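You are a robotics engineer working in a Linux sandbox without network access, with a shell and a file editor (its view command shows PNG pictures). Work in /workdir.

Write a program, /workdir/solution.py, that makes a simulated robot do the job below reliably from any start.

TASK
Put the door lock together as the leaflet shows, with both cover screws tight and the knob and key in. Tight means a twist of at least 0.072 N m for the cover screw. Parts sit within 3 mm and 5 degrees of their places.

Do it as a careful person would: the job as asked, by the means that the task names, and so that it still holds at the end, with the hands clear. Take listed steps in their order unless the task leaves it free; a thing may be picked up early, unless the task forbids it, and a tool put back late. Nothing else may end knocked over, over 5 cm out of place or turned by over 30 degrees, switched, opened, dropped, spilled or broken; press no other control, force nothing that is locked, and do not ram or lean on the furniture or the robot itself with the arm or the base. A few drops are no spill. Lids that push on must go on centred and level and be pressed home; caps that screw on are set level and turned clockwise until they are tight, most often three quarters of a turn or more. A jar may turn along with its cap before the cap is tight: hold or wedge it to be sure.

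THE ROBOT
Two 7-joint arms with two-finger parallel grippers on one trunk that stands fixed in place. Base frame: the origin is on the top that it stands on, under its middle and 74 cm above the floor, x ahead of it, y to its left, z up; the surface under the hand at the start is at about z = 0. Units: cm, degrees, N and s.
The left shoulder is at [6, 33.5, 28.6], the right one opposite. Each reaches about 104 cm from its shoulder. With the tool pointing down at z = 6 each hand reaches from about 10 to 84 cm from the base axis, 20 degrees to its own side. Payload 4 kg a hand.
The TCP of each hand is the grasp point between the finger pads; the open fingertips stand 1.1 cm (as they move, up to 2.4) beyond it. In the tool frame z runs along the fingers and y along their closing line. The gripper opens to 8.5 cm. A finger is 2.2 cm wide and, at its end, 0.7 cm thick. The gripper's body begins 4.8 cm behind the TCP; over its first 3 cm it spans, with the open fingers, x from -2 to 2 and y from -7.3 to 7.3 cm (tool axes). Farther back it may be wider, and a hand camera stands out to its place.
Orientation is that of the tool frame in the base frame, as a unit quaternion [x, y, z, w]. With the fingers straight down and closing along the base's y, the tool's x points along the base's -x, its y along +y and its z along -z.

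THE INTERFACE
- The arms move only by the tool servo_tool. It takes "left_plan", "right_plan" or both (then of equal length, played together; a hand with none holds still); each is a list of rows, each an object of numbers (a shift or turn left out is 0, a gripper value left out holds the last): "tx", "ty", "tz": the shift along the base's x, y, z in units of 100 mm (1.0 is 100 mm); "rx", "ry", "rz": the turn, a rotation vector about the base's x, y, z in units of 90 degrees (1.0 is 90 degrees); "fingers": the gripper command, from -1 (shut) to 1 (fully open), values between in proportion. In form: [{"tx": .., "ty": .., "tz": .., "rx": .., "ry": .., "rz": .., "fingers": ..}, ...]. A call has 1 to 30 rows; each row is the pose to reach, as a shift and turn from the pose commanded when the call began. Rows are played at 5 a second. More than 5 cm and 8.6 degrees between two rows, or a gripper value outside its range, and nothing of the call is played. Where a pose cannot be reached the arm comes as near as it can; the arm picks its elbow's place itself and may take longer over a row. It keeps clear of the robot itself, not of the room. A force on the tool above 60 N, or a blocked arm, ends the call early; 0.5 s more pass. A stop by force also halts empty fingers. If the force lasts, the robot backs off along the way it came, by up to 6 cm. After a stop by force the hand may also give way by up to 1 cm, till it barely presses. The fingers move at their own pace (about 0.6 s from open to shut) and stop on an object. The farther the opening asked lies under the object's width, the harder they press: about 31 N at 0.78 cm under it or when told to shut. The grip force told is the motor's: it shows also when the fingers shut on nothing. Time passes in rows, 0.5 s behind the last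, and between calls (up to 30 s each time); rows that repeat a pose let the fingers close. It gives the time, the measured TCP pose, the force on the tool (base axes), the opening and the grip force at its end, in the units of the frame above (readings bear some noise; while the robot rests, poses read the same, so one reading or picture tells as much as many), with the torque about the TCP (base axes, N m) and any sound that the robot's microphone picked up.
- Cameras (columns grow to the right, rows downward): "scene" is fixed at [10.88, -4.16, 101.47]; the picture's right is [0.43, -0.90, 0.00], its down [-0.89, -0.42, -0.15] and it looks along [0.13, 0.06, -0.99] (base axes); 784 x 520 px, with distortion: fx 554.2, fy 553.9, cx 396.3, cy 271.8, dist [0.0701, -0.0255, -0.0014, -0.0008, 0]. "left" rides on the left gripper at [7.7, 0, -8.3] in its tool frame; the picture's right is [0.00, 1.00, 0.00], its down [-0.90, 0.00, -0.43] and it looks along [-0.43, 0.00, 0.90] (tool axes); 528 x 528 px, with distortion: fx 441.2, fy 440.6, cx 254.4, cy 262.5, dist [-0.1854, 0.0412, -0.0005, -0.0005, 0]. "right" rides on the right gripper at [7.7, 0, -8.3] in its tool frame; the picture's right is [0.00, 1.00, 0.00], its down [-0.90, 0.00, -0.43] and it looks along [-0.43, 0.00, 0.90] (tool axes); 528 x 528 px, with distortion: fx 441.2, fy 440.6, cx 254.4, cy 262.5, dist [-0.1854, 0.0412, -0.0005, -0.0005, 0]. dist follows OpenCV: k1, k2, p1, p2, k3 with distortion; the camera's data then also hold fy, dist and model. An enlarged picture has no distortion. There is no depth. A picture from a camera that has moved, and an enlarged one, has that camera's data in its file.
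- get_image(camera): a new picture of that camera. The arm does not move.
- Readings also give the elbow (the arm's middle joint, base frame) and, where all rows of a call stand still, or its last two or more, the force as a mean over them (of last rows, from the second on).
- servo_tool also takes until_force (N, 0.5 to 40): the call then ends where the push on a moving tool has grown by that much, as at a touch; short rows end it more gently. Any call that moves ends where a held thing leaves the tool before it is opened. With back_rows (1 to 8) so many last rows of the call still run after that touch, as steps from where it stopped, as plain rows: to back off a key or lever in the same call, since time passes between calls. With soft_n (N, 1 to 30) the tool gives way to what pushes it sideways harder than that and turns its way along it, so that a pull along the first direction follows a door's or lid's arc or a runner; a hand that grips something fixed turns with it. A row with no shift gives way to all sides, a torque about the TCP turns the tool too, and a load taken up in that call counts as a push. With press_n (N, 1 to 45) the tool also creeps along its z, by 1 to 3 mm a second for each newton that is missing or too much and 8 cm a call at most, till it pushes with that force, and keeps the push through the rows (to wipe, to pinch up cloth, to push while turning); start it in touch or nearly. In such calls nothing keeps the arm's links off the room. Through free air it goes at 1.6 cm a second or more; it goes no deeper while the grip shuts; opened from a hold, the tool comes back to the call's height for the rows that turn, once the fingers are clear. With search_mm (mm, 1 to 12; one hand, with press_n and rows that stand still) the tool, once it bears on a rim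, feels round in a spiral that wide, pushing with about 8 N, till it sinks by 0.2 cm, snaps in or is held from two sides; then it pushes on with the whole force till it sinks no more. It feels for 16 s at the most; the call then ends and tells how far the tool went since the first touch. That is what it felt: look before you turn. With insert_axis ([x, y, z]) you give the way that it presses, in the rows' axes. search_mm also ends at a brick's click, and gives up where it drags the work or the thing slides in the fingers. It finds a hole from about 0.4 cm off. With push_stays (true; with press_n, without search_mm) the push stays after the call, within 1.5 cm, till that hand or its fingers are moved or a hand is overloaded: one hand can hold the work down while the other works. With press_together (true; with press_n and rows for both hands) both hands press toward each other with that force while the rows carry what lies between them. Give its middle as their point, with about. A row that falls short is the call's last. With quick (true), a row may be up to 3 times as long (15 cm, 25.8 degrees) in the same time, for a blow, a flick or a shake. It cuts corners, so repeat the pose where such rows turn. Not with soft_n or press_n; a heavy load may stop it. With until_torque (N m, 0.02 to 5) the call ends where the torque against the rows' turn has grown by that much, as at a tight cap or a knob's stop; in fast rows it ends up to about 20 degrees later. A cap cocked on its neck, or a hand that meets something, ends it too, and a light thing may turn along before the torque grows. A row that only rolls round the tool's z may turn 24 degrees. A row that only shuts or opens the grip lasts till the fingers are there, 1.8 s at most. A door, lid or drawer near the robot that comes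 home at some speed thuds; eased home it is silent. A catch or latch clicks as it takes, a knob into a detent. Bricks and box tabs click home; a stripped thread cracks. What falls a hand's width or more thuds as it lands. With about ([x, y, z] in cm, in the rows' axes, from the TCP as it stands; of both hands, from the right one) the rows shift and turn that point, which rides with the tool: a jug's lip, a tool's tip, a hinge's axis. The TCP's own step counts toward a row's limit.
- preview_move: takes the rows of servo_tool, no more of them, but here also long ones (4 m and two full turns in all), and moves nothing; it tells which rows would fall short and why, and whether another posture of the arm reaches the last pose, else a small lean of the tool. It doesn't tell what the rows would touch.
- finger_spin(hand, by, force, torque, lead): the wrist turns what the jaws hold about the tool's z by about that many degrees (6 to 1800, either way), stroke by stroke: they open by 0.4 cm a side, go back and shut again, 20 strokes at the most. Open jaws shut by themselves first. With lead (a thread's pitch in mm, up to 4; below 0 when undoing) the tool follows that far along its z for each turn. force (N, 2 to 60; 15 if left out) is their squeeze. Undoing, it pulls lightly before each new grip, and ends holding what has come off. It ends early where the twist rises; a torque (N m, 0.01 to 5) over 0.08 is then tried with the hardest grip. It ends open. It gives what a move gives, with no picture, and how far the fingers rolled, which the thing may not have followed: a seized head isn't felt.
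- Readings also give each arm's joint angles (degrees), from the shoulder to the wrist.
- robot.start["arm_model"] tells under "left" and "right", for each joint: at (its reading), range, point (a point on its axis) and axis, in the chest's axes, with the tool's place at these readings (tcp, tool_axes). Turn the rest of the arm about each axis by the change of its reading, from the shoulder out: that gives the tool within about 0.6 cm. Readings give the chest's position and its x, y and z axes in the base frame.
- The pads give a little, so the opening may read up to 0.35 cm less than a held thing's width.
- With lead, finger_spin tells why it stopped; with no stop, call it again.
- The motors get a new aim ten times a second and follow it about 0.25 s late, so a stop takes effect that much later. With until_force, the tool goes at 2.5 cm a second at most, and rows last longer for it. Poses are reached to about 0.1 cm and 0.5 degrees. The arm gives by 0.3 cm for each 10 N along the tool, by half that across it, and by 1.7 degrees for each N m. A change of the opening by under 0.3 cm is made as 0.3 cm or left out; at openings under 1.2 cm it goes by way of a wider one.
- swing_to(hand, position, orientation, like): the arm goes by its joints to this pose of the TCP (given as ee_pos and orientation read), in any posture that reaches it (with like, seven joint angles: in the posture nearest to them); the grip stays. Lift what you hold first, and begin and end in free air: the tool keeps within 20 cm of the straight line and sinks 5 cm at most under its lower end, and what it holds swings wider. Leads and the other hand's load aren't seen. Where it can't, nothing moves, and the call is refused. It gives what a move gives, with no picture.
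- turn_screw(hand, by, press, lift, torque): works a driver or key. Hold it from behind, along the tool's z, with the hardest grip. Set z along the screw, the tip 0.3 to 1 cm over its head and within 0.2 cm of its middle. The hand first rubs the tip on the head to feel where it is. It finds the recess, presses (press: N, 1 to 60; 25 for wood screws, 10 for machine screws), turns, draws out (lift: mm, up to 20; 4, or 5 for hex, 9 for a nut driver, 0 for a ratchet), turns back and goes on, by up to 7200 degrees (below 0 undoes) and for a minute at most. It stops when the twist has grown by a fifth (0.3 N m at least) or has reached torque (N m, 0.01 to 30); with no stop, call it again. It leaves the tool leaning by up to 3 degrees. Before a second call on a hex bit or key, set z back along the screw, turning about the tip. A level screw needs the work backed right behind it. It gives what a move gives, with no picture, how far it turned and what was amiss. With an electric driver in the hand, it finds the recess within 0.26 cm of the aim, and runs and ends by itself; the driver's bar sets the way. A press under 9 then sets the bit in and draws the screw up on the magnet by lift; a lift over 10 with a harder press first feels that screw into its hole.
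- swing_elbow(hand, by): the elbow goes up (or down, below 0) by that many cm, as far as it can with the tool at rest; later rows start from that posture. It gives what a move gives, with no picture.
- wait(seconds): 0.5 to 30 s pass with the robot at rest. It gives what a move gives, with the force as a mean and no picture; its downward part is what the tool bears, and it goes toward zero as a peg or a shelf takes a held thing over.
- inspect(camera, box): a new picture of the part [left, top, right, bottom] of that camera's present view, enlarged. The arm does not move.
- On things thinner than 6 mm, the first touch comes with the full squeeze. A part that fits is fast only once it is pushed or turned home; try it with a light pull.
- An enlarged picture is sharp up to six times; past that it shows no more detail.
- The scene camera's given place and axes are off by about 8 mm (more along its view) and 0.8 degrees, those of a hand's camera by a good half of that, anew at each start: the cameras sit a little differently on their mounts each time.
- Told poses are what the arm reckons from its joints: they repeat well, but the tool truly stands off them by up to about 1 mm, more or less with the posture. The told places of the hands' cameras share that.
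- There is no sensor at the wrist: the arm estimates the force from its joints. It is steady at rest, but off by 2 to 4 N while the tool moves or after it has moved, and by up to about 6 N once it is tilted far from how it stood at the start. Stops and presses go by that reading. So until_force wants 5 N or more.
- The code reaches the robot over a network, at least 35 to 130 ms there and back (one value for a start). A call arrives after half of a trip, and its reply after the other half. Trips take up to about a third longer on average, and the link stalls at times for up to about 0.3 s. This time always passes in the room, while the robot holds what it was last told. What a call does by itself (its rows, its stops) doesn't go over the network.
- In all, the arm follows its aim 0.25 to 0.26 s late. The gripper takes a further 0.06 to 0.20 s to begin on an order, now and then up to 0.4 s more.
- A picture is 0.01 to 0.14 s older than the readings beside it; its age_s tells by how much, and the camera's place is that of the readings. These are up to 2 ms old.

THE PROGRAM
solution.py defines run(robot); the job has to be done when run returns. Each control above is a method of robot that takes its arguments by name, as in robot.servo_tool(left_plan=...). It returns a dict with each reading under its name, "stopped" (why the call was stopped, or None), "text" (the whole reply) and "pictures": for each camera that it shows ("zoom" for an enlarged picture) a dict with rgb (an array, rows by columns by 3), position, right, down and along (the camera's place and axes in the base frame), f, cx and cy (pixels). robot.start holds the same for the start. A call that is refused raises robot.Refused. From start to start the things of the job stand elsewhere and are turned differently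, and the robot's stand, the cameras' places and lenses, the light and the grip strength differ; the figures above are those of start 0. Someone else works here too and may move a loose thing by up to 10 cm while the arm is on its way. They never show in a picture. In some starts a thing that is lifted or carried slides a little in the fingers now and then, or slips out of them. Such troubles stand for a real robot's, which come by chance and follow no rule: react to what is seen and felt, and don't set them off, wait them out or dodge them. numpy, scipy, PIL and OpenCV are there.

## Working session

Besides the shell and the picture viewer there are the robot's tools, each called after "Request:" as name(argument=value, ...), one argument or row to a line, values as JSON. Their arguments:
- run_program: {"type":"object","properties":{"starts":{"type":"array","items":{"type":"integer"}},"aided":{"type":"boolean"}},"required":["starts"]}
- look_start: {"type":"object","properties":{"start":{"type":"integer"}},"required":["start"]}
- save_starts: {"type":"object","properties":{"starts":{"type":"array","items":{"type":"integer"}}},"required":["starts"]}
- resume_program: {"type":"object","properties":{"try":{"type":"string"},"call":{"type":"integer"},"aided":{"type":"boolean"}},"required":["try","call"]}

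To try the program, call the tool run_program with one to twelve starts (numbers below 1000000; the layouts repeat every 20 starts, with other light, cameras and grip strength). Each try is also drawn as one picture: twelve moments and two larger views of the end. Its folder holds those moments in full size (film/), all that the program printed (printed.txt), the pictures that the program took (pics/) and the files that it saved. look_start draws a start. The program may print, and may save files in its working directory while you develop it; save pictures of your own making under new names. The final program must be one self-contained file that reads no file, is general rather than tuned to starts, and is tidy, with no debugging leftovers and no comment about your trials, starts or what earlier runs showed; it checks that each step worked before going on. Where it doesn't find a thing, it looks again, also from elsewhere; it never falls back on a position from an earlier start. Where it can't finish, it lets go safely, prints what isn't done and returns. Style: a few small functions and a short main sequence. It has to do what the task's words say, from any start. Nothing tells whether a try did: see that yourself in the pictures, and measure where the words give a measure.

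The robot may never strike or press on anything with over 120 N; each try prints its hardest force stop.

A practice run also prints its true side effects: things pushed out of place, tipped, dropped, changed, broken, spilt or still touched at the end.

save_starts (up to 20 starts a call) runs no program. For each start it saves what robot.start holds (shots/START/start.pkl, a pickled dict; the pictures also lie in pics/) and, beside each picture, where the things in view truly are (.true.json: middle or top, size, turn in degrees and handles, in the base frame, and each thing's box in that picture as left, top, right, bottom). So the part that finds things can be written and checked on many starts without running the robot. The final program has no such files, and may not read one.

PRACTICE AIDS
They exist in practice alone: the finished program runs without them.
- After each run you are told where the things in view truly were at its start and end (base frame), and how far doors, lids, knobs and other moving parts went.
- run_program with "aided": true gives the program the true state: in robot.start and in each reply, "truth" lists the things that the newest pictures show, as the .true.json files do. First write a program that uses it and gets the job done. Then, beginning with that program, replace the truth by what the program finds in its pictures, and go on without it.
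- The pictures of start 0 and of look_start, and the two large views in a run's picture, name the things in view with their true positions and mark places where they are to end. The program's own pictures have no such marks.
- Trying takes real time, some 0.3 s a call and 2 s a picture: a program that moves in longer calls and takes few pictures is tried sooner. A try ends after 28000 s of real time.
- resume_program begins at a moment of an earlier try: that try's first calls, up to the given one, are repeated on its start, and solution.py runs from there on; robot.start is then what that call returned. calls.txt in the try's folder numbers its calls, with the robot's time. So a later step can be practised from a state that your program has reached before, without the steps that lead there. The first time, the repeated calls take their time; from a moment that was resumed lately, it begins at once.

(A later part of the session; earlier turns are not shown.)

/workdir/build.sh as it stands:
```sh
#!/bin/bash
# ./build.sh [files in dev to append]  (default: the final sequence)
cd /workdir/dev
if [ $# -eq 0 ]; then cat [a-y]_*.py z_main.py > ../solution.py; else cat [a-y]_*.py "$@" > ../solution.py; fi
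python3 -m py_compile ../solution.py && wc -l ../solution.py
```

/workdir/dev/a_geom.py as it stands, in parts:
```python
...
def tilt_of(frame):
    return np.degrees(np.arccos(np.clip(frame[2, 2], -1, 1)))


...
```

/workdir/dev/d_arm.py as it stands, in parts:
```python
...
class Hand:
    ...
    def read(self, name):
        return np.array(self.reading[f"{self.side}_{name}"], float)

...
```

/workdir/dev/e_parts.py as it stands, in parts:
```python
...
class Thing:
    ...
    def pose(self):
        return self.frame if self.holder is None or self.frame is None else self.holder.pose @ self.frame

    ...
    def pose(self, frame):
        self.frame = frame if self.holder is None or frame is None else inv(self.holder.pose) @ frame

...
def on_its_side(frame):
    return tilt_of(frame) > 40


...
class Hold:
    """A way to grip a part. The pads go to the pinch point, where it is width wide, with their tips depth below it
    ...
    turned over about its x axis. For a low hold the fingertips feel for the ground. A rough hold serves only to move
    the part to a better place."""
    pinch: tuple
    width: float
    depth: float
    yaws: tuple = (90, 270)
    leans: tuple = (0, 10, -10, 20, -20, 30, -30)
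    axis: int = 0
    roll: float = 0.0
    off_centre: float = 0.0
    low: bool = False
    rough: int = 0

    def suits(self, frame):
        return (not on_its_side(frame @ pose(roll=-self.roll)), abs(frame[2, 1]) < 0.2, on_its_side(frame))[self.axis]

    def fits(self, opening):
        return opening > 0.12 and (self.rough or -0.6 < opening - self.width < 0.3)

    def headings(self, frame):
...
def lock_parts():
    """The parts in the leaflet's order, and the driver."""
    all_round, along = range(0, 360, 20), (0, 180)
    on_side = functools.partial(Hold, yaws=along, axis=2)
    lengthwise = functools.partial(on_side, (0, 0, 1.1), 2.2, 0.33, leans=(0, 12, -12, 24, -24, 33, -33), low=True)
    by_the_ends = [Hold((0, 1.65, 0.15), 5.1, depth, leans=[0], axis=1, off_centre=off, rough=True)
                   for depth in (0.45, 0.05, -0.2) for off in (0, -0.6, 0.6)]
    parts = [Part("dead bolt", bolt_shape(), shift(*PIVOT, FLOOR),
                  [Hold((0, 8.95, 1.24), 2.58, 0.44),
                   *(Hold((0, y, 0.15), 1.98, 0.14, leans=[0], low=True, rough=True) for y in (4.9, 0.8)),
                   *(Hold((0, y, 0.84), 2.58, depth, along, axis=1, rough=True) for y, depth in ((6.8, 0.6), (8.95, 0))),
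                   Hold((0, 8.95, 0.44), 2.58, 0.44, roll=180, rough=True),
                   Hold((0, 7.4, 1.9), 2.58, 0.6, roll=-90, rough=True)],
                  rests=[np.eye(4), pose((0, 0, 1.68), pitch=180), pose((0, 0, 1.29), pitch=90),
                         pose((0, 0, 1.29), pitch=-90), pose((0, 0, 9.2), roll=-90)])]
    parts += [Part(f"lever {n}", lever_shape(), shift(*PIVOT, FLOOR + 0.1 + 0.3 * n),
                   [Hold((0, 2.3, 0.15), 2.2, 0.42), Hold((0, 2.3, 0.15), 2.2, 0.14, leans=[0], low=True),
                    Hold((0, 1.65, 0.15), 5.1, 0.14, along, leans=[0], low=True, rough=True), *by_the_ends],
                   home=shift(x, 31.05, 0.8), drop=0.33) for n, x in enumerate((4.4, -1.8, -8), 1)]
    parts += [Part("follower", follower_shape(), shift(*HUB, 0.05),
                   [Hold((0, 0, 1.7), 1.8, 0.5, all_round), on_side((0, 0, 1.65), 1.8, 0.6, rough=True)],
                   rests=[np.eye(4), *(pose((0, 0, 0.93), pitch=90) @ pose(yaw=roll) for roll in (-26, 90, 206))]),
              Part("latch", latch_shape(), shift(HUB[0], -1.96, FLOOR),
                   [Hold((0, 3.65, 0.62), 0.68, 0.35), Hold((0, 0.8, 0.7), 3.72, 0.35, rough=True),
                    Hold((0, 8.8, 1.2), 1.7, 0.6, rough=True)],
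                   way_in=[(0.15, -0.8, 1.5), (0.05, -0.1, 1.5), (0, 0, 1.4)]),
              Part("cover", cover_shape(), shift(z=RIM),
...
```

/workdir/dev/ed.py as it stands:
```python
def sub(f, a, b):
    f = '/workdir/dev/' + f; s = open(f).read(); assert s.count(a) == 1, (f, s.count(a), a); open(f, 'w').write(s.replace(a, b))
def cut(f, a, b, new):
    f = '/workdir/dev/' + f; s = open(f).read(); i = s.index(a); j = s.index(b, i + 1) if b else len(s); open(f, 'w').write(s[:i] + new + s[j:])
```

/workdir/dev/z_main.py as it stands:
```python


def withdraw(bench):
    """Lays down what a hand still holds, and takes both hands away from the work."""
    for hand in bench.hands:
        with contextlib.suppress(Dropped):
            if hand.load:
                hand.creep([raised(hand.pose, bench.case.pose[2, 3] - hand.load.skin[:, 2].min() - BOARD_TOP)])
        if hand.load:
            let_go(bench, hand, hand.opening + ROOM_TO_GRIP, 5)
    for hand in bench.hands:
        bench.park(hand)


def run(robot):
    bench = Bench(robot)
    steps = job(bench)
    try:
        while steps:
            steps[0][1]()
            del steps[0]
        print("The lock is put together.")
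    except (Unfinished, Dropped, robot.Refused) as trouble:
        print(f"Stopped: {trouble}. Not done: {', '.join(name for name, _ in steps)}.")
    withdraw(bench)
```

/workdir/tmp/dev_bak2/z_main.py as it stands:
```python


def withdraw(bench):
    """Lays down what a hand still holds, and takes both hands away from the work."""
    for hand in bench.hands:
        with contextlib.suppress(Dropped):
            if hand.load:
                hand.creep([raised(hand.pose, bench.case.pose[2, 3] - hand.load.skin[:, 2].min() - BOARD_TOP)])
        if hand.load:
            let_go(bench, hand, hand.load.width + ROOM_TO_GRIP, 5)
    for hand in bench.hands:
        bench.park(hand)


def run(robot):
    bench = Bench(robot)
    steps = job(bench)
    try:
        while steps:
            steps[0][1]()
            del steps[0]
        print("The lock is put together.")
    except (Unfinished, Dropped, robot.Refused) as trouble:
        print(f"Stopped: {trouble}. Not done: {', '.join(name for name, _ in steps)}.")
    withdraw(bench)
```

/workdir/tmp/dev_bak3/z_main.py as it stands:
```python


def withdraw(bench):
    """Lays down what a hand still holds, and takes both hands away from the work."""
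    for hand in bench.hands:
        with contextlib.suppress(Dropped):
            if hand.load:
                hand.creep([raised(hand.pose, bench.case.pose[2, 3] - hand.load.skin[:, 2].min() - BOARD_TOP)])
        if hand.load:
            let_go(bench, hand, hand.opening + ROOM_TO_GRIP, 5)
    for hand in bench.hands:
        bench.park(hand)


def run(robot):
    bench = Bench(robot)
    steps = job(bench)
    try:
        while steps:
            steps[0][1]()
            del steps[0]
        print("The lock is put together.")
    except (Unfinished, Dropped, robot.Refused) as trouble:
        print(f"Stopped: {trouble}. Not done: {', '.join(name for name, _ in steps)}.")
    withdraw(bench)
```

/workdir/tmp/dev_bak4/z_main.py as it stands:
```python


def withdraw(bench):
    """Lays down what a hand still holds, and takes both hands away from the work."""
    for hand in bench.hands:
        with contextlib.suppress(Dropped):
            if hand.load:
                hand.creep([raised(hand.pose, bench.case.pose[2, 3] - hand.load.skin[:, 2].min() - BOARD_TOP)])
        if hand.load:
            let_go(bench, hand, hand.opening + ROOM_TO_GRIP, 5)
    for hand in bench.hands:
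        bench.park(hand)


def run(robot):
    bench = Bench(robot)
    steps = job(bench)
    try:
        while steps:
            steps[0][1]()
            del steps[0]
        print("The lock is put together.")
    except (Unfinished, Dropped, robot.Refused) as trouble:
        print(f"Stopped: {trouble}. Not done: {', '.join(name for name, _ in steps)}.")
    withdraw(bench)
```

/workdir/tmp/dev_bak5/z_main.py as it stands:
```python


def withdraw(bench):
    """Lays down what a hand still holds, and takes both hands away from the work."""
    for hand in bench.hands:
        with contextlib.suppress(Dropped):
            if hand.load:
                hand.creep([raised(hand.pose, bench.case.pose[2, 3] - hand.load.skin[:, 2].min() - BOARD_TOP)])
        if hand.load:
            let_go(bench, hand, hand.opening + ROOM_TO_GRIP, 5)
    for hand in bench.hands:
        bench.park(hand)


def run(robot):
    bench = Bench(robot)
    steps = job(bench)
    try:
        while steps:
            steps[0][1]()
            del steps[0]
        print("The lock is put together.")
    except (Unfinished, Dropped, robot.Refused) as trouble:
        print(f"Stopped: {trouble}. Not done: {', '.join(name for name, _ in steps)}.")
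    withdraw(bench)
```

```bash
cd /workdir && grep -B200 "===== lever3" runs/037_start13/log.txt | grep -A200 "===== deadbolt" | grep -E "PLAN|DROPPED|shut|pick|examine|creep" | cut -c1-150 | head -50
```

```text
[130] PLAN lever 1 4.40 31.05 0.80 | -0.0 -0.0 0.0 -> [-2.4  0. ] left hold 0 [ 89.8 -10.    3.8   1.3]
[138] examine lever 1 l 0.99 (3: 0.99) 0.99 4.30 31.01 0.86 | -0.0 0.0 -0.0 0.99
[140] examine lever 1 l 0.99 (3: 0.99) 0.99 4.33 30.97 0.85 | -0.0 0.0 -0.0 0.99
[142] creep 1.24 True left [0.01 0.05 0.05] F [ 0.7 -1.8 -0.9]
[143] shut 2.2 34.6
[143] pick True w [2.2, 3.04]
[145] DROPPED lever 1 4.35 12.09 8.89 | 0.1 -0.0 0.1 w 0.0 thud
[153] examine lever 1 l 0.21 (6: 0.23) 0.21 4.40 31.05 0.80 | 0.0 0.0 0.0 NO
[154] examine lever 1 l 1.00 (3: 1.00) 1.00 5.17 16.35 0.08 | 0.0 -0.0 5.5 1.00
[157] examine lever 1 l 0.98 (3: 0.98) 0.98 5.20 16.30 0.06 | -0.0 -0.0 5.5 0.98
[157] PLAN lever 1 5.20 16.30 0.06 | -0.0 -0.0 5.5 -> [-7.2 12.8] right hold 11 [185.4   0.    6.7   2.9]
[165] examine lever 1 r 0.97 (3: 0.97) 0.97 5.22 16.33 0.13 | 0.0 -0.0 5.5 0.97
[167] examine lever 1 r 0.95 (3: 0.95) 0.95 5.26 16.34 0.11 | 0.0 -0.0 5.5 0.95
[169] creep 0.42 True left [-0.06 -0.06 -0.06] F [-0.2  0.1  0.8]
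[170] shut 0.76 34.8
[170] pick True w [8.52, 0.76]
[172] DROPPED lever 1 3.82 15.86 1.79 | -1.0 0.2 -0.4 w 0.0 None
[183] examine lever 1 l 0.22 (6: 0.22) 0.21 4.40 31.05 0.80 | 0.0 0.0 0.0 NO
[184] examine lever 1 l 1.00 (3: 1.00) 1.00 5.29 15.70 0.08 | -0.0 0.0 5.7 1.00
[187] examine lever 1 l 0.99 (3: 0.99) 0.99 5.30 15.67 0.07 | -0.0 -0.0 5.7 0.99
[187] PLAN lever 1 5.30 15.67 0.07 | -0.0 -0.0 5.7 -> [-7.2 12.8] right hold 11 [185.6   0.    6.7   2.9]
[195] examine lever 1 r 0.96 (3: 0.96) 0.96 5.32 15.70 0.11 | 0.0 -0.0 5.8 0.96
[197] examine lever 1 r 0.96 (3: 0.97) 0.96 5.36 15.71 0.08 | 0.0 -0.0 5.8 0.96
[199] creep 0.36 True left [ 0.03  0.02 -0.01] F [-1.7 -1.2  3.4]
[200] shut 0.76 34.9
[200] pick True w [8.52, 0.76]
[202] DROPPED lever 1 5.37 15.69 1.82 | -1.9 0.3 5.4 w 0.0 None
[213] examine lever 1 l 0.18 (6: 0.22) 0.20 4.40 31.05 0.80 | 0.0 0.0 0.0 NO
[214] examine lever 1 l 1.00 (3: 1.00) 1.00 5.22 15.62 0.10 | -0.0 -0.0 5.3 1.00
[217] examine lever 1 l 0.97 (3: 1.00) 0.97 5.27 15.62 0.06 | -0.0 -0.0 5.3 0.97
[217] PLAN lever 1 5.27 15.62 0.06 | -0.0 -0.0 5.3 -> [-7.2 12.8] right hold 11 [185.2   0.    6.7   2.9]
[225] examine lever 1 r 0.97 (3: 0.97) 0.97 5.29 15.65 0.11 | 0.0 -0.0 5.3 0.97
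[227] examine lever 1 r 0.94 (3: 0.94) 0.94 5.30 15.64 0.09 | 0.0 0.0 5.3 0.94
[229] creep 0.33 True left [0.05 0.03 0.04] F [-1.9 -1.   0.6]
[230] shut 0.0 24.9
[232] pick False w [8.52, 6.72]
[232] PLAN lever 1 5.30 15.64 0.09 | 0.0 0.0 5.3 -> [ 3.2 12.8] left hold 8 [365.1   0.    6.7   3. ]
[240] examine lever 1 l 0.94 (3: 0.95) 0.94 5.31 13.85 0.03 | -0.0 -0.0 5.1 0.94
[240] pick False w [6.72, 6.72]
[240] PLAN lever 1 5.31 13.85 0.03 | -0.0 -0.0 5.1 -> [-2.4  0. ] right hold 1 [275.    0.    3.8   1.4]
[248] examine lever 1 r 0.96 (3: 0.96) 0.96 5.35 13.90 0.11 | 0.0 -0.0 5.1 0.96
[250] examine lever 1 r 0.96 (3: 0.96) 0.96 5.37 13.88 0.10 | 0.0 -0.0 5.1 0.96
[252] creep 1.28 True left [ 0.   -0.05  0.12] F [-1.8 -1.3  5.1]
[253] shut 2.2 34.5
[253] pick True w [6.72, 2.2]
[262] creep 2.03 True left [-0.02  0.04 -0.05] F [-3.9 -1.4  0.9]
[268] examine lever 1 r 0.93 (3: 0.93) 0.93 -2.38 -0.01 0.87 | 0.0 -0.0 -0.1 0.93
[268] PLAN lever 2 -1.80 31.05 0.80 | -0.0 0.0 0.0 -> [-2.4  0. ] right hold 0 [269.8  10.    3.8   1.4]
[273] examine lever 2 r 0.93 (3: 0.94) 0.93 -1.92 30.99 0.90 | 0.0 -0.0 0.0 0.93
[275] examine lever 2 r 0.92 (3: 0.93) 0.92 -1.91 30.99 0.87 | 0.0 -0.0 0.1 0.92
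```

```bash
cd /workdir && cat > /tmp/e10.py <<'EOF'
exec(open('/workdir/dev/ed.py').read())
sub('e_parts.py','''    by_the_ends = [Hold((0, 1.65, 0.15), 5.1, depth, leans=[0], axis=1, off_centre=off, rough=True)
                   for depth in (0.45, 0.05, -0.2) for off in (0, -0.6, 0.6)]''',
'''    by_the_ends = [Hold((0, 1.65, 0.15), 5.1, depth, leans=[0], axis=1, least_tilt=tilt, off_centre=off, rough=True)
                   for depth, tilt in ((0.45, 0), (0.05, 15), (-0.2, 45)) for off in (0, -0.6, 0.6)]''')
sub('e_parts.py','''    roll: float = 0.0
''','''    roll: float = 0.0
    least_tilt: float = 0.0
''')
sub('e_parts.py','''        return (not on_its_side(frame @ pose(roll=-self.roll)), abs(frame[2, 1]) < 0.2, on_its_side(frame))[self.axis]
''','''        lies_right = (not on_its_side(frame @ pose(roll=-self.roll)), abs(frame[2, 1]) < 0.2, on_its_side(frame))
        return lies_right[self.axis] and tilt_of(frame) >= self.least_tilt
''')
sub('e_parts.py','''        return opening > 0.12 and (self.rough or -0.6 < opening - self.width < 0.3)
''','''        less, more = (1.9, 1.0) if self.rough else (0.6, 0.3)
        return max(0.12, self.width - less) < opening < self.width + more
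''')
sub('e_parts.py','''                   *(Hold((0, y, 0.84), 2.58, depth, along, axis=1, rough=True) for y, depth in ((6.8, 0.6), (8.95, 0))),
''','''                   *(Hold((0, y, 0.84), 2.58, depth, along, axis=1, least_tilt=60, rough=True)
                     for y, depth in ((6.8, 0.6), (8.95, 0))),
''')
sub('e_parts.py','''                    Hold((0, 1.65, 0.15), 5.1, 0.14, along, leans=[0], low=True, rough=True), *by_the_ends],
''','''                    Hold((0, 1.65, 0.15), 5.1, 0.14, along, leans=[0], low=True, rough=True), *by_the_ends,
                    *(Hold((0, y, 0.15), 2.2, 0.14, leans=[0], low=True, rough=2) for y in (0.9, 4))],
''')
EOF
python3 /tmp/e10.py; grep -H DROPPED runs/0[23]*/log.txt | sed 's/runs\///; s/\/log.txt:\[[0-9]*\] DROPPED//' | cut -c1-90; echo "dead bolt:0.9,lever 1:0.4,lever 2:0.4,lever 3:0.4,follower:0.5,latch:0.5" > drops.txt; echo 1 > seed.txt; echo latch > last.txt; ./build.sh debug.py exp12.py
```

```text
023_start6 screw 1 13.74 -17.02 1.92 | -27.7 78.1 32.1 w 0.0 None
024_start6 screw 1 -0.81 3.46 2.29 | 6.2 3.6 -85.3 w 0.0 None
030_start7 dead bolt -13.42 14.63 4.00 | -0.0 -0.2 -174.3 w 0.0 None
030_start7 dead bolt 1.63 2.64 4.36 | 0.3 0.1 52.0 w 0.0 None
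033_start2 lever 1 -2.44 0.05 4.51 | 0.1 0.0 -0.1 w 0.0 thud
033_start7 lever 3 -3.38 19.14 3.46 | 0.3 0.1 0.3 w 0.0 None
033_start7 lever 3 -1.94 2.90 3.94 | 0.4 0.1 0.5 w 0.0 None
035_start11 lever 2 -2.41 -0.01 4.54 | -0.1 0.1 0.5 w 0.0 None
036_start11 dead bolt -2.35 -0.06 4.64 | -0.3 -0.3 0.1 w 0.0 None
036_start15 dead bolt -1.63 11.62 3.50 | 0.3 0.0 62.5 w 0.0 None
037_start13 lever 1 4.35 12.09 8.89 | 0.1 -0.0 0.1 w 0.0 thud
037_start13 lever 1 3.82 15.86 1.79 | -1.0 0.2 -0.4 w 0.0 None
037_start13 lever 1 5.37 15.69 1.82 | -1.9 0.3 5.4 w 0.0 None
037_start13 lever 3 -6.65 27.83 3.09 | 0.1 -0.1 0.1 w 0.0 None
1923 ../solution.py
```

Request:
run_program(
  starts=[6,7,8,10,16,17],
  aided=true,
)

```text
start 6: the program ran to its end; ended at 217 s after 96 calls; force stops 0; side effects: lock tools power was pushed out of place; lock bolt is still touched; lock board is still touched; lock key is still touched; picture: runs/038_start6/film.png
truly, at the start (base frame, cm): dead bolt middle [21.5, 12.3, 1.9], turned 177.0 degrees; lock lever middle [26.0, 26.2, 2.0], turned -90.0 degrees; lock lever middle [32.2, 26.2, 2.0], turned -90.0 degrees; lock lever middle [38.4, 26.2, 2.0], turned -90.0 degrees; latch follower middle [38.6, 17.0, 2.2], turned -39.0 degrees; spring latch middle [47.2, 14.2, 1.9], turned -73.0 degrees; lock cover middle [28.0, -26.0, 2.9], turned -90.0 degrees; door knob middle [45.5, -15.6, 4.8], turned -5.0 degrees; door key middle [47.7, -2.5, 4.8], turned -90.0 degrees; cover screw middle [48.5, -22.8, 1.3], turned -79.0 degrees; cover screw middle [51.7, -0.6, 1.3], turned 41.0 degrees; electric cross screwdriver middle [46.9, -31.5, 16.9], turned -90.0 degrees; way bar (green end pushed in: it drives in; red: o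 middle [46.4, -31.5, 11.8], slid to 0.5 (shut -0.5, open 0.5); lock leaflet middle [63.7, -6.5, 13.3], turned -90.0 degrees; lock work board middle [36.5, -6.5, 2.3], turned -90.0 degrees; lock case middle [34.0, -6.5, 2.5], turned -90.0 degrees
truly, at the end (base frame, cm): dead bolt middle [35.9, 7.1, 31.2], turned -45.0 degrees; lock lever middle [26.0, 26.2, 2.0], turned -90.0 degrees; lock lever middle [32.2, 26.2, 2.0], turned -90.0 degrees; lock lever middle [38.4, 26.2, 2.0], turned -90.0 degrees; latch follower middle [38.6, 17.0, 2.2], turned -39.0 degrees; spring latch middle [47.2, 14.2, 1.9], turned -72.0 degrees; lock cover middle [28.0, -26.0, 2.9], turned -90.0 degrees; door knob middle [48.2, -16.3, 2.6], turned 26.0 degrees; lock case middle [34.0, -6.5, 2.5], turned -90.0 degrees; lock work board middle [36.5, -6.5, 2.3], turned -90.0 degrees; lock leaflet middle [65.0, -5.6, 13.3], turned -86.0 degrees
truly, parts that move: way bar (green end pushed in: it drives in; red: o slides from -5 (shut) to 5 (open) mm: 5 at the start, 5 to 5 on the way, 5 at the end; electric cross screwdriver shaft turns from 0 (shut) to 360 (open) degrees: -0 at the start, -0 to -0 on the way, -0 at the end
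unfinished deadbolt Unfinished('the arm cannot bring the dead bolt to its place')

start 7: the program ran to its end; ended at 837 s after 325 calls; force stops 0; side effects: none; picture: runs/038_start7/film.png
truly, at the start (base frame, cm): dead bolt middle [20.2, 3.9, 1.9], turned 101.0 degrees; lock lever middle [26.0, 26.2, 2.0], turned -90.0 degrees; lock lever middle [32.2, 26.2, 2.0], turned -90.0 degrees; lock lever middle [38.4, 26.2, 2.0], turned -90.0 degrees; latch follower middle [42.7, 20.4, 2.2], turned -46.0 degrees; spring latch middle [42.7, 11.5, 1.9], turned -142.0 degrees; lock cover middle [28.0, -26.0, 2.9], turned -90.0 degrees; door knob middle [46.9, -21.2, 4.8], turned -66.0 degrees; door key middle [47.7, -2.5, 4.8], turned -90.0 degrees; cover screw middle [46.4, 1.8, 1.3], turned -3.0 degrees; cover screw middle [49.5, -6.6, 1.3], turned -69.0 degrees; electric cross screwdriver middle [46.9, -31.5, 16.9], turned -90.0 degrees; way bar (green end pushed in: it drives in; red: o middle [46.4, -31.5, 11.8], slid to 0.5 (shut -0.5, open 0.5); electric cross screwdriver shaft middle [47.0, -31.5, 6.5], turned to -0.0 degrees (shut 0.0, open 360.0); tool block middle [47.0, -31.5, 4.5], turned -90.0 degrees; lock leaflet middle [63.7, -6.5, 13.3], turned -90.0 degrees
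truly, at the end (base frame, cm): dead bolt middle [31.5, -2.4, 2.3], turned -90.0 degrees; lock lever middle [26.0, 26.2, 2.0], turned -90.0 degrees; lock lever middle [29.8, -3.7, 2.0], turned -90.0 degrees; lock lever middle [31.6, -4.8, 2.0], turned -90.0 degrees; latch follower middle [42.7, 20.4, 2.2], turned -46.0 degrees; spring latch middle [42.7, 11.5, 1.9], turned -142.0 degrees; lock cover middle [28.0, -26.0, 2.9], turned -90.0 degrees; door knob middle [46.9, -21.2, 4.8], turned -66.0 degrees; door key middle [47.7, -2.5, 4.8], turned -90.0 degrees; cover screw middle [46.4, 1.8, 1.3], turned -3.0 degrees; cover screw middle [49.5, -6.6, 1.3], turned -69.0 degrees; lock case middle [34.0, -6.5, 2.5], turned -90.0 degrees; lock work board middle [36.5, -6.5, 2.3], turned -90.0 degrees; way bar (green end pushed in: it drives in; red: o middle [46.4, -31.5, 11.8], slid to 0.5 (shut -0.5, open 0.5); electric cross screwdriver middle [46.9, -31.5, 16.9], turned -90.0 degrees; electric cross screwdriver shaft middle [47.0, -31.5, 6.5], turned to 0.3 degrees (shut 0.0, open 360.0)
truly, parts that move: way bar (green end pushed in: it drives in; red: o slides from -5 (shut) to 5 (open) mm: 5 at the start, 5 to 5 on the way, 5 at the end; electric cross screwdriver shaft turns from 0 (shut) to 360 (open) degrees: -0 at the start, -0 to 0.3 on the way, 0.3 at the end
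unfinished lever2 Unfinished('the lever 2 could not be picked up')

start 8: the program ran to its end; ended at 736 s after 264 calls; force stops 0; side effects: none; picture: runs/038_start8/film.png
truly, at the start (base frame, cm): dead bolt middle [10.4, 0.8, 0.9], turned 125.0 degrees; lock lever middle [21.0, 26.2, 2.0], turned -90.0 degrees; lock lever middle [27.2, 26.2, 2.0], turned -90.0 degrees; lock lever middle [33.4, 26.2, 2.0], turned -90.0 degrees; latch follower middle [30.3, 14.3, 2.2], turned -153.0 degrees; spring latch middle [42.9, 24.4, 1.9], turned -70.0 degrees; lock cover middle [23.0, -26.0, 2.9], turned -90.0 degrees; door knob middle [41.6, 7.0, 4.8], turned -87.0 degrees; door key middle [42.7, -2.5, 4.8], turned -90.0 degrees; cover screw middle [38.2, -16.0, 1.3], turned 28.0 degrees; cover screw middle [32.1, -30.0, 1.3], turned -44.0 degrees; electric cross screwdriver middle [41.9, -31.5, 16.9], turned -90.0 degrees; way bar (green end pushed in: it drives in; red: o middle [41.4, -31.5, 11.8], slid to 0.5 (shut -0.5, open 0.5); electric cross screwdriver shaft middle [42.0, -31.5, 6.5], turned to -0.0 degrees (shut 0.0, open 360.0); tool block middle [42.0, -31.5, 4.5], turned -90.0 degrees; lock leaflet middle [58.7, -6.5, 13.3], turned -90.0 degrees
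truly, at the end (base frame, cm): dead bolt middle [26.6, -2.5, 2.3], turned -90.0 degrees; lock lever middle [21.0, 26.2, 2.0], turned -90.0 degrees; lock lever middle [27.8, -3.5, 2.2], turned -78.0 degrees; lock lever middle [26.5, -4.9, 2.0], turned -88.0 degrees; latch follower middle [30.3, 14.3, 2.2], turned -153.0 degrees; spring latch middle [42.9, 24.4, 1.9], turned -70.0 degrees; lock cover middle [23.0, -26.0, 2.9], turned -90.0 degrees; door knob middle [41.6, 7.0, 4.8], turned -87.0 degrees; door key middle [42.7, -2.5, 4.8], turned -90.0 degrees; cover screw middle [38.2, -16.0, 1.3], turned 28.0 degrees; cover screw middle [32.1, -30.0, 1.3], turned -44.0 degrees; lock case middle [29.0, -6.5, 2.5], turned -90.0 degrees; lock work board middle [31.5, -6.5, 2.3], turned -90.0 degrees; lock leaflet middle [58.7, -6.5, 13.3], turned -90.0 degrees; way bar (green end pushed in: it drives in; red: o middle [41.4, -31.5, 11.8], slid to 0.5 (shut -0.5, open 0.5); electric cross screwdriver middle [41.9, -31.5, 16.9], turned -90.0 degrees
truly, parts that move: way bar (green end pushed in: it drives in; red: o slides from -5 (shut) to 5 (open) mm: 5 at the start, 5 to 5 on the way, 5 at the end; electric cross screwdriver shaft turns from 0 (shut) to 360 (open) degrees: -0 at the start, -0 to 0.1 on the way, 0 at the end
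unfinished lever2 Unfinished('the lever 2 could not be picked up')

start 10: the program ran to its end; ended at 557 s after 351 calls; force stops 0; side effects: none; picture: runs/038_start10/film.png
truly, at the start (base frame, cm): dead bolt middle [23.2, -0.5, 1.9], turned 91.0 degrees; lock lever middle [26.0, 21.2, 2.0], turned -90.0 degrees; lock lever middle [32.2, 21.2, 2.0], turned -90.0 degrees; lock lever middle [38.4, 21.2, 2.0], turned -90.0 degrees; latch follower middle [40.0, 28.8, 2.2], turned -150.0 degrees; spring latch middle [51.3, 16.5, 1.9], turned -37.0 degrees; lock cover middle [28.0, -31.0, 2.9], turned -90.0 degrees; door knob middle [45.0, -26.6, 4.8], turned 92.0 degrees; door key middle [47.7, -7.5, 4.8], turned -90.0 degrees; cover screw middle [40.3, -32.5, 1.3], turned -132.0 degrees; cover screw middle [40.6, -37.3, 1.3], turned -60.0 degrees; electric cross screwdriver middle [46.9, -36.5, 16.9], turned -90.0 degrees; way bar (green end pushed in: it drives in; red: o middle [46.4, -36.5, 11.8], slid to 0.5 (shut -0.5, open 0.5); electric cross screwdriver shaft middle [47.0, -36.5, 6.5], turned to -0.0 degrees (shut 0.0, open 360.0); tool block middle [47.0, -36.5, 4.5], turned -90.0 degrees; lock leaflet middle [64.3, -14.2, 13.3], turned -90.0 degrees
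truly, at the end (base frame, cm): dead bolt middle [31.6, -7.5, 2.3], turned -90.0 degrees; lock lever middle [31.6, -9.9, 2.6], turned -90.0 degrees; lock lever middle [31.7, -9.8, 2.3], turned -90.0 degrees; lock lever middle [31.7, -9.8, 2.0], turned -90.0 degrees; latch follower middle [36.4, -14.3, 2.3], turned -90.0 degrees; spring latch middle [36.4, -9.2, 2.3], turned -90.0 degrees; lock cover middle [28.0, -31.0, 2.9], turned -90.0 degrees; door knob middle [45.0, -26.6, 4.8], turned 91.0 degrees; door key middle [47.7, -7.5, 4.8], turned -90.0 degrees; cover screw middle [40.3, -32.5, 1.3], turned -132.0 degrees; cover screw middle [40.6, -37.3, 1.3], turned -60.0 degrees; cross screwdriver middle [34.0, -46.5, 2.5], turned 0.0 degrees; washing tub middle [48.5, -67.5, 5.0], turned -90.0 degrees; orange gym shorts middle [49.5, -69.1, 4.1], its own corners (two of the hem, then the upper outer ends) [[53.2, -71.3, 0.6], [52.4, -63.1, 0.6], [52.0, -61.6, 3.2], [60.6, -70.2, 1.9]], the middle of its top edge [50.9, -62.1, 7.6], 17% lying open; electric cross screwdriver middle [46.9, -36.5, 16.9], turned -90.0 degrees; way bar (green end pushed in: it drives in; red: o middle [46.4, -36.5, 11.8], slid to 0.5 (shut -0.5, open 0.5)
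truly, parts that move: way bar (green end pushed in: it drives in; red: o slides from -5 (shut) to 5 (open) mm: 5 at the start, 5 to 5 on the way, 5 at the end; electric cross screwdriver shaft turns from 0 (shut) to 360 (open) degrees: -0 at the start, -0.2 to -0 on the way, -0.2 at the end
done

start 16: the program ran to its end; ended at 570 s after 324 calls; force stops 0; side effects: none; picture: runs/038_start16/film.png
truly, at the start (base frame, cm): dead bolt middle [18.6, 14.0, 1.9], turned 101.0 degrees; lock lever middle [21.0, 26.2, 2.0], turned -90.0 degrees; lock lever middle [27.2, 26.2, 2.0], turned -90.0 degrees; lock lever middle [33.4, 26.2, 2.0], turned -90.0 degrees; latch follower middle [35.1, 19.5, 2.2], turned 81.0 degrees; spring latch middle [35.0, 35.9, 1.6], turned -137.0 degrees; lock cover middle [23.0, -26.0, 2.9], turned -90.0 degrees; door knob middle [44.4, -20.6, 4.8], turned -23.0 degrees; door key middle [42.7, -2.5, 4.8], turned -90.0 degrees; cover screw middle [38.6, 0.5, 1.3], turned -63.0 degrees; cover screw middle [33.4, -32.6, 1.3], turned -116.0 degrees; electric cross screwdriver middle [41.9, -31.5, 16.9], turned -90.0 degrees; way bar (green end pushed in: it drives in; red: o middle [41.4, -31.5, 11.8], slid to 0.5 (shut -0.5, open 0.5); tool block middle [42.0, -31.5, 4.5], turned -90.0 degrees; lock leaflet middle [58.7, -6.5, 13.3], turned -90.0 degrees; cross screwdriver middle [29.0, -41.5, 2.5], turned 0.0 degrees
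truly, at the end (base frame, cm): dead bolt middle [26.7, -2.4, 2.3], turned -90.0 degrees; lock lever middle [26.7, -4.9, 2.6], turned -90.0 degrees; lock lever middle [26.7, -4.9, 2.3], turned -90.0 degrees; lock lever middle [26.6, -4.9, 2.0], turned -90.0 degrees; latch follower middle [31.4, -9.3, 2.3], turned -90.0 degrees; spring latch middle [31.4, -4.3, 2.3], turned -90.0 degrees; lock cover middle [23.0, -26.0, 2.9], turned -90.0 degrees; door knob middle [44.4, -20.6, 4.8], turned -23.0 degrees; door key middle [42.7, -2.5, 4.8], turned -90.0 degrees; cover screw middle [38.6, 0.5, 1.3], turned -63.0 degrees; cover screw middle [33.4, -32.6, 1.3], turned -116.0 degrees; orange gym shorts middle [44.5, -64.1, 4.1], its own corners (two of the hem, then the upper outer ends) [[48.2, -66.3, 0.6], [47.4, -58.1, 0.6], [47.0, -56.6, 3.2], [55.6, -65.2, 1.9]], the middle of its top edge [45.9, -57.1, 7.6], 17% lying open; washing tub middle [43.5, -62.5, 5.0], turned -90.0 degrees; cross screwdriver middle [29.0, -41.5, 2.5], turned 0.0 degrees; electric cross screwdriver middle [41.9, -31.5, 16.9], turned -90.0 degrees; way bar (green end pushed in: it drives in; red: o middle [41.4, -31.5, 11.8], slid to 0.5 (shut -0.5, open 0.5)
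truly, parts that move: way bar (green end pushed in: it drives in; red: o slides from -5 (shut) to 5 (open) mm: 5 at the start, 5 to 5 on the way, 5 at the end; electric cross screwdriver shaft turns from 0 (shut) to 360 (open) degrees: -0 at the start, -0 to -0 on the way, 0 at the end
done

start 17: the program ran to its end; ended at 410 s after 261 calls; force stops 0; side effects: none; picture: runs/038_start17/film.png
truly, at the start (base frame, cm): dead bolt middle [25.9, 11.2, 1.9], turned 132.0 degrees; lock lever middle [26.0, 21.2, 2.0], turned -90.0 degrees; lock lever middle [32.2, 21.2, 2.0], turned -90.0 degrees; lock lever middle [38.4, 21.2, 2.0], turned -90.0 degrees; latch follower middle [42.8, 12.5, 2.2], turned 15.0 degrees; spring latch middle [49.5, 21.7, 1.9], turned 23.0 degrees; lock cover middle [28.0, -31.0, 2.9], turned -90.0 degrees; door knob middle [49.5, -21.3, 4.8], turned -121.0 degrees; door key middle [47.7, -7.5, 4.8], turned -90.0 degrees; cover screw middle [36.8, -38.2, 1.3], turned 179.0 degrees; cover screw middle [41.5, -19.9, 1.3], turned 98.0 degrees; electric cross screwdriver middle [46.9, -36.5, 16.9], turned -90.0 degrees; way bar (green end pushed in: it drives in; red: o middle [46.4, -36.5, 11.8], slid to 0.5 (shut -0.5, open 0.5); electric cross screwdriver shaft middle [47.0, -36.5, 6.5], turned to -0.0 degrees (shut 0.0, open 360.0); tool block middle [47.0, -36.5, 4.5], turned -90.0 degrees; lock leaflet middle [63.7, -11.5, 13.3], turned -90.0 degrees
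truly, at the end (base frame, cm): dead bolt middle [31.6, -7.5, 2.3], turned -90.0 degrees; lock lever middle [31.6, -9.9, 2.6], turned -90.0 degrees; lock lever middle [31.6, -9.9, 2.3], turned -90.0 degrees; lock lever middle [31.6, -9.9, 2.0], turned -90.0 degrees; latch follower middle [36.4, -14.3, 2.3], turned -90.0 degrees; spring latch middle [36.4, -9.2, 2.3], turned -90.0 degrees; lock cover middle [28.0, -31.0, 2.9], turned -90.0 degrees; door knob middle [49.5, -21.3, 4.8], turned -121.0 degrees; door key middle [47.7, -7.5, 4.8], turned -90.0 degrees; cover screw middle [36.8, -38.2, 1.3], turned 179.0 degrees; cover screw middle [41.5, -19.9, 1.3], turned 98.0 degrees; cross screwdriver middle [34.0, -46.5, 2.5], turned 0.0 degrees; washing tub middle [48.5, -67.5, 5.0], turned -90.0 degrees; orange gym shorts middle [49.5, -69.1, 4.1], its own corners (two of the hem, then the upper outer ends) [[53.2, -71.3, 0.6], [52.4, -63.1, 0.6], [52.0, -61.6, 3.2], [60.6, -70.2, 1.9]], the middle of its top edge [50.9, -62.1, 7.6], 17% lying open; electric cross screwdriver middle [46.9, -36.5, 16.9], turned -90.0 degrees; way bar (green end pushed in: it drives in; red: o middle [46.4, -36.5, 11.8], slid to 0.5 (shut -0.5, open 0.5)
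truly, parts that move: way bar (green end pushed in: it drives in; red: o slides from -5 (shut) to 5 (open) mm: 5 at the start, 5 to 5 on the way, 5 at the end; electric cross screwdriver shaft turns from 0 (shut) to 360 (open) degrees: -0 at the start, -0 to -0 on the way, 0 at the end
done
```

```bash
cd /workdir && ls && ls runs | tail -20 && wc -l dev/[a-z]_*.py && cat build.sh
```

```text
__pycache__
build.sh
dev
drops.txt
last.txt
mont.py
pics
pk.py
rect.py
resume.txt
runs
seed.txt
shots
sm.py
solution.py
start0
tmp
vf.py
036_start14
036_start15
036_start2
036_start4
036_start5
036_start9
037_start0
037_start1
037_start13
037_start14
037_start2
037_start3
037_start4
037_start5
038_start10
038_start16
038_start17
038_start6
038_start7
038_start8
  208 dev/a_geom.py
  236 dev/b_vision.py
  184 dev/c_shapes.py
  191 dev/d_arm.py
  156 dev/e_parts.py
  114 dev/f_bench.py
  233 dev/g_finding.py
  127 dev/h_handling.py
  182 dev/i_moves.py
  161 dev/j_steps.py
   25 dev/z_main.py
 1817 total
#!/bin/bash
# ./build.sh [files in dev to append]  (default: the final sequence)
cd /workdir/dev
if [ $# -eq 0 ]; then cat [a-y]_*.py z_main.py > ../solution.py; else cat [a-y]_*.py "$@" > ../solution.py; fi
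python3 -m py_compile ../solution.py && wc -l ../solution.py
```

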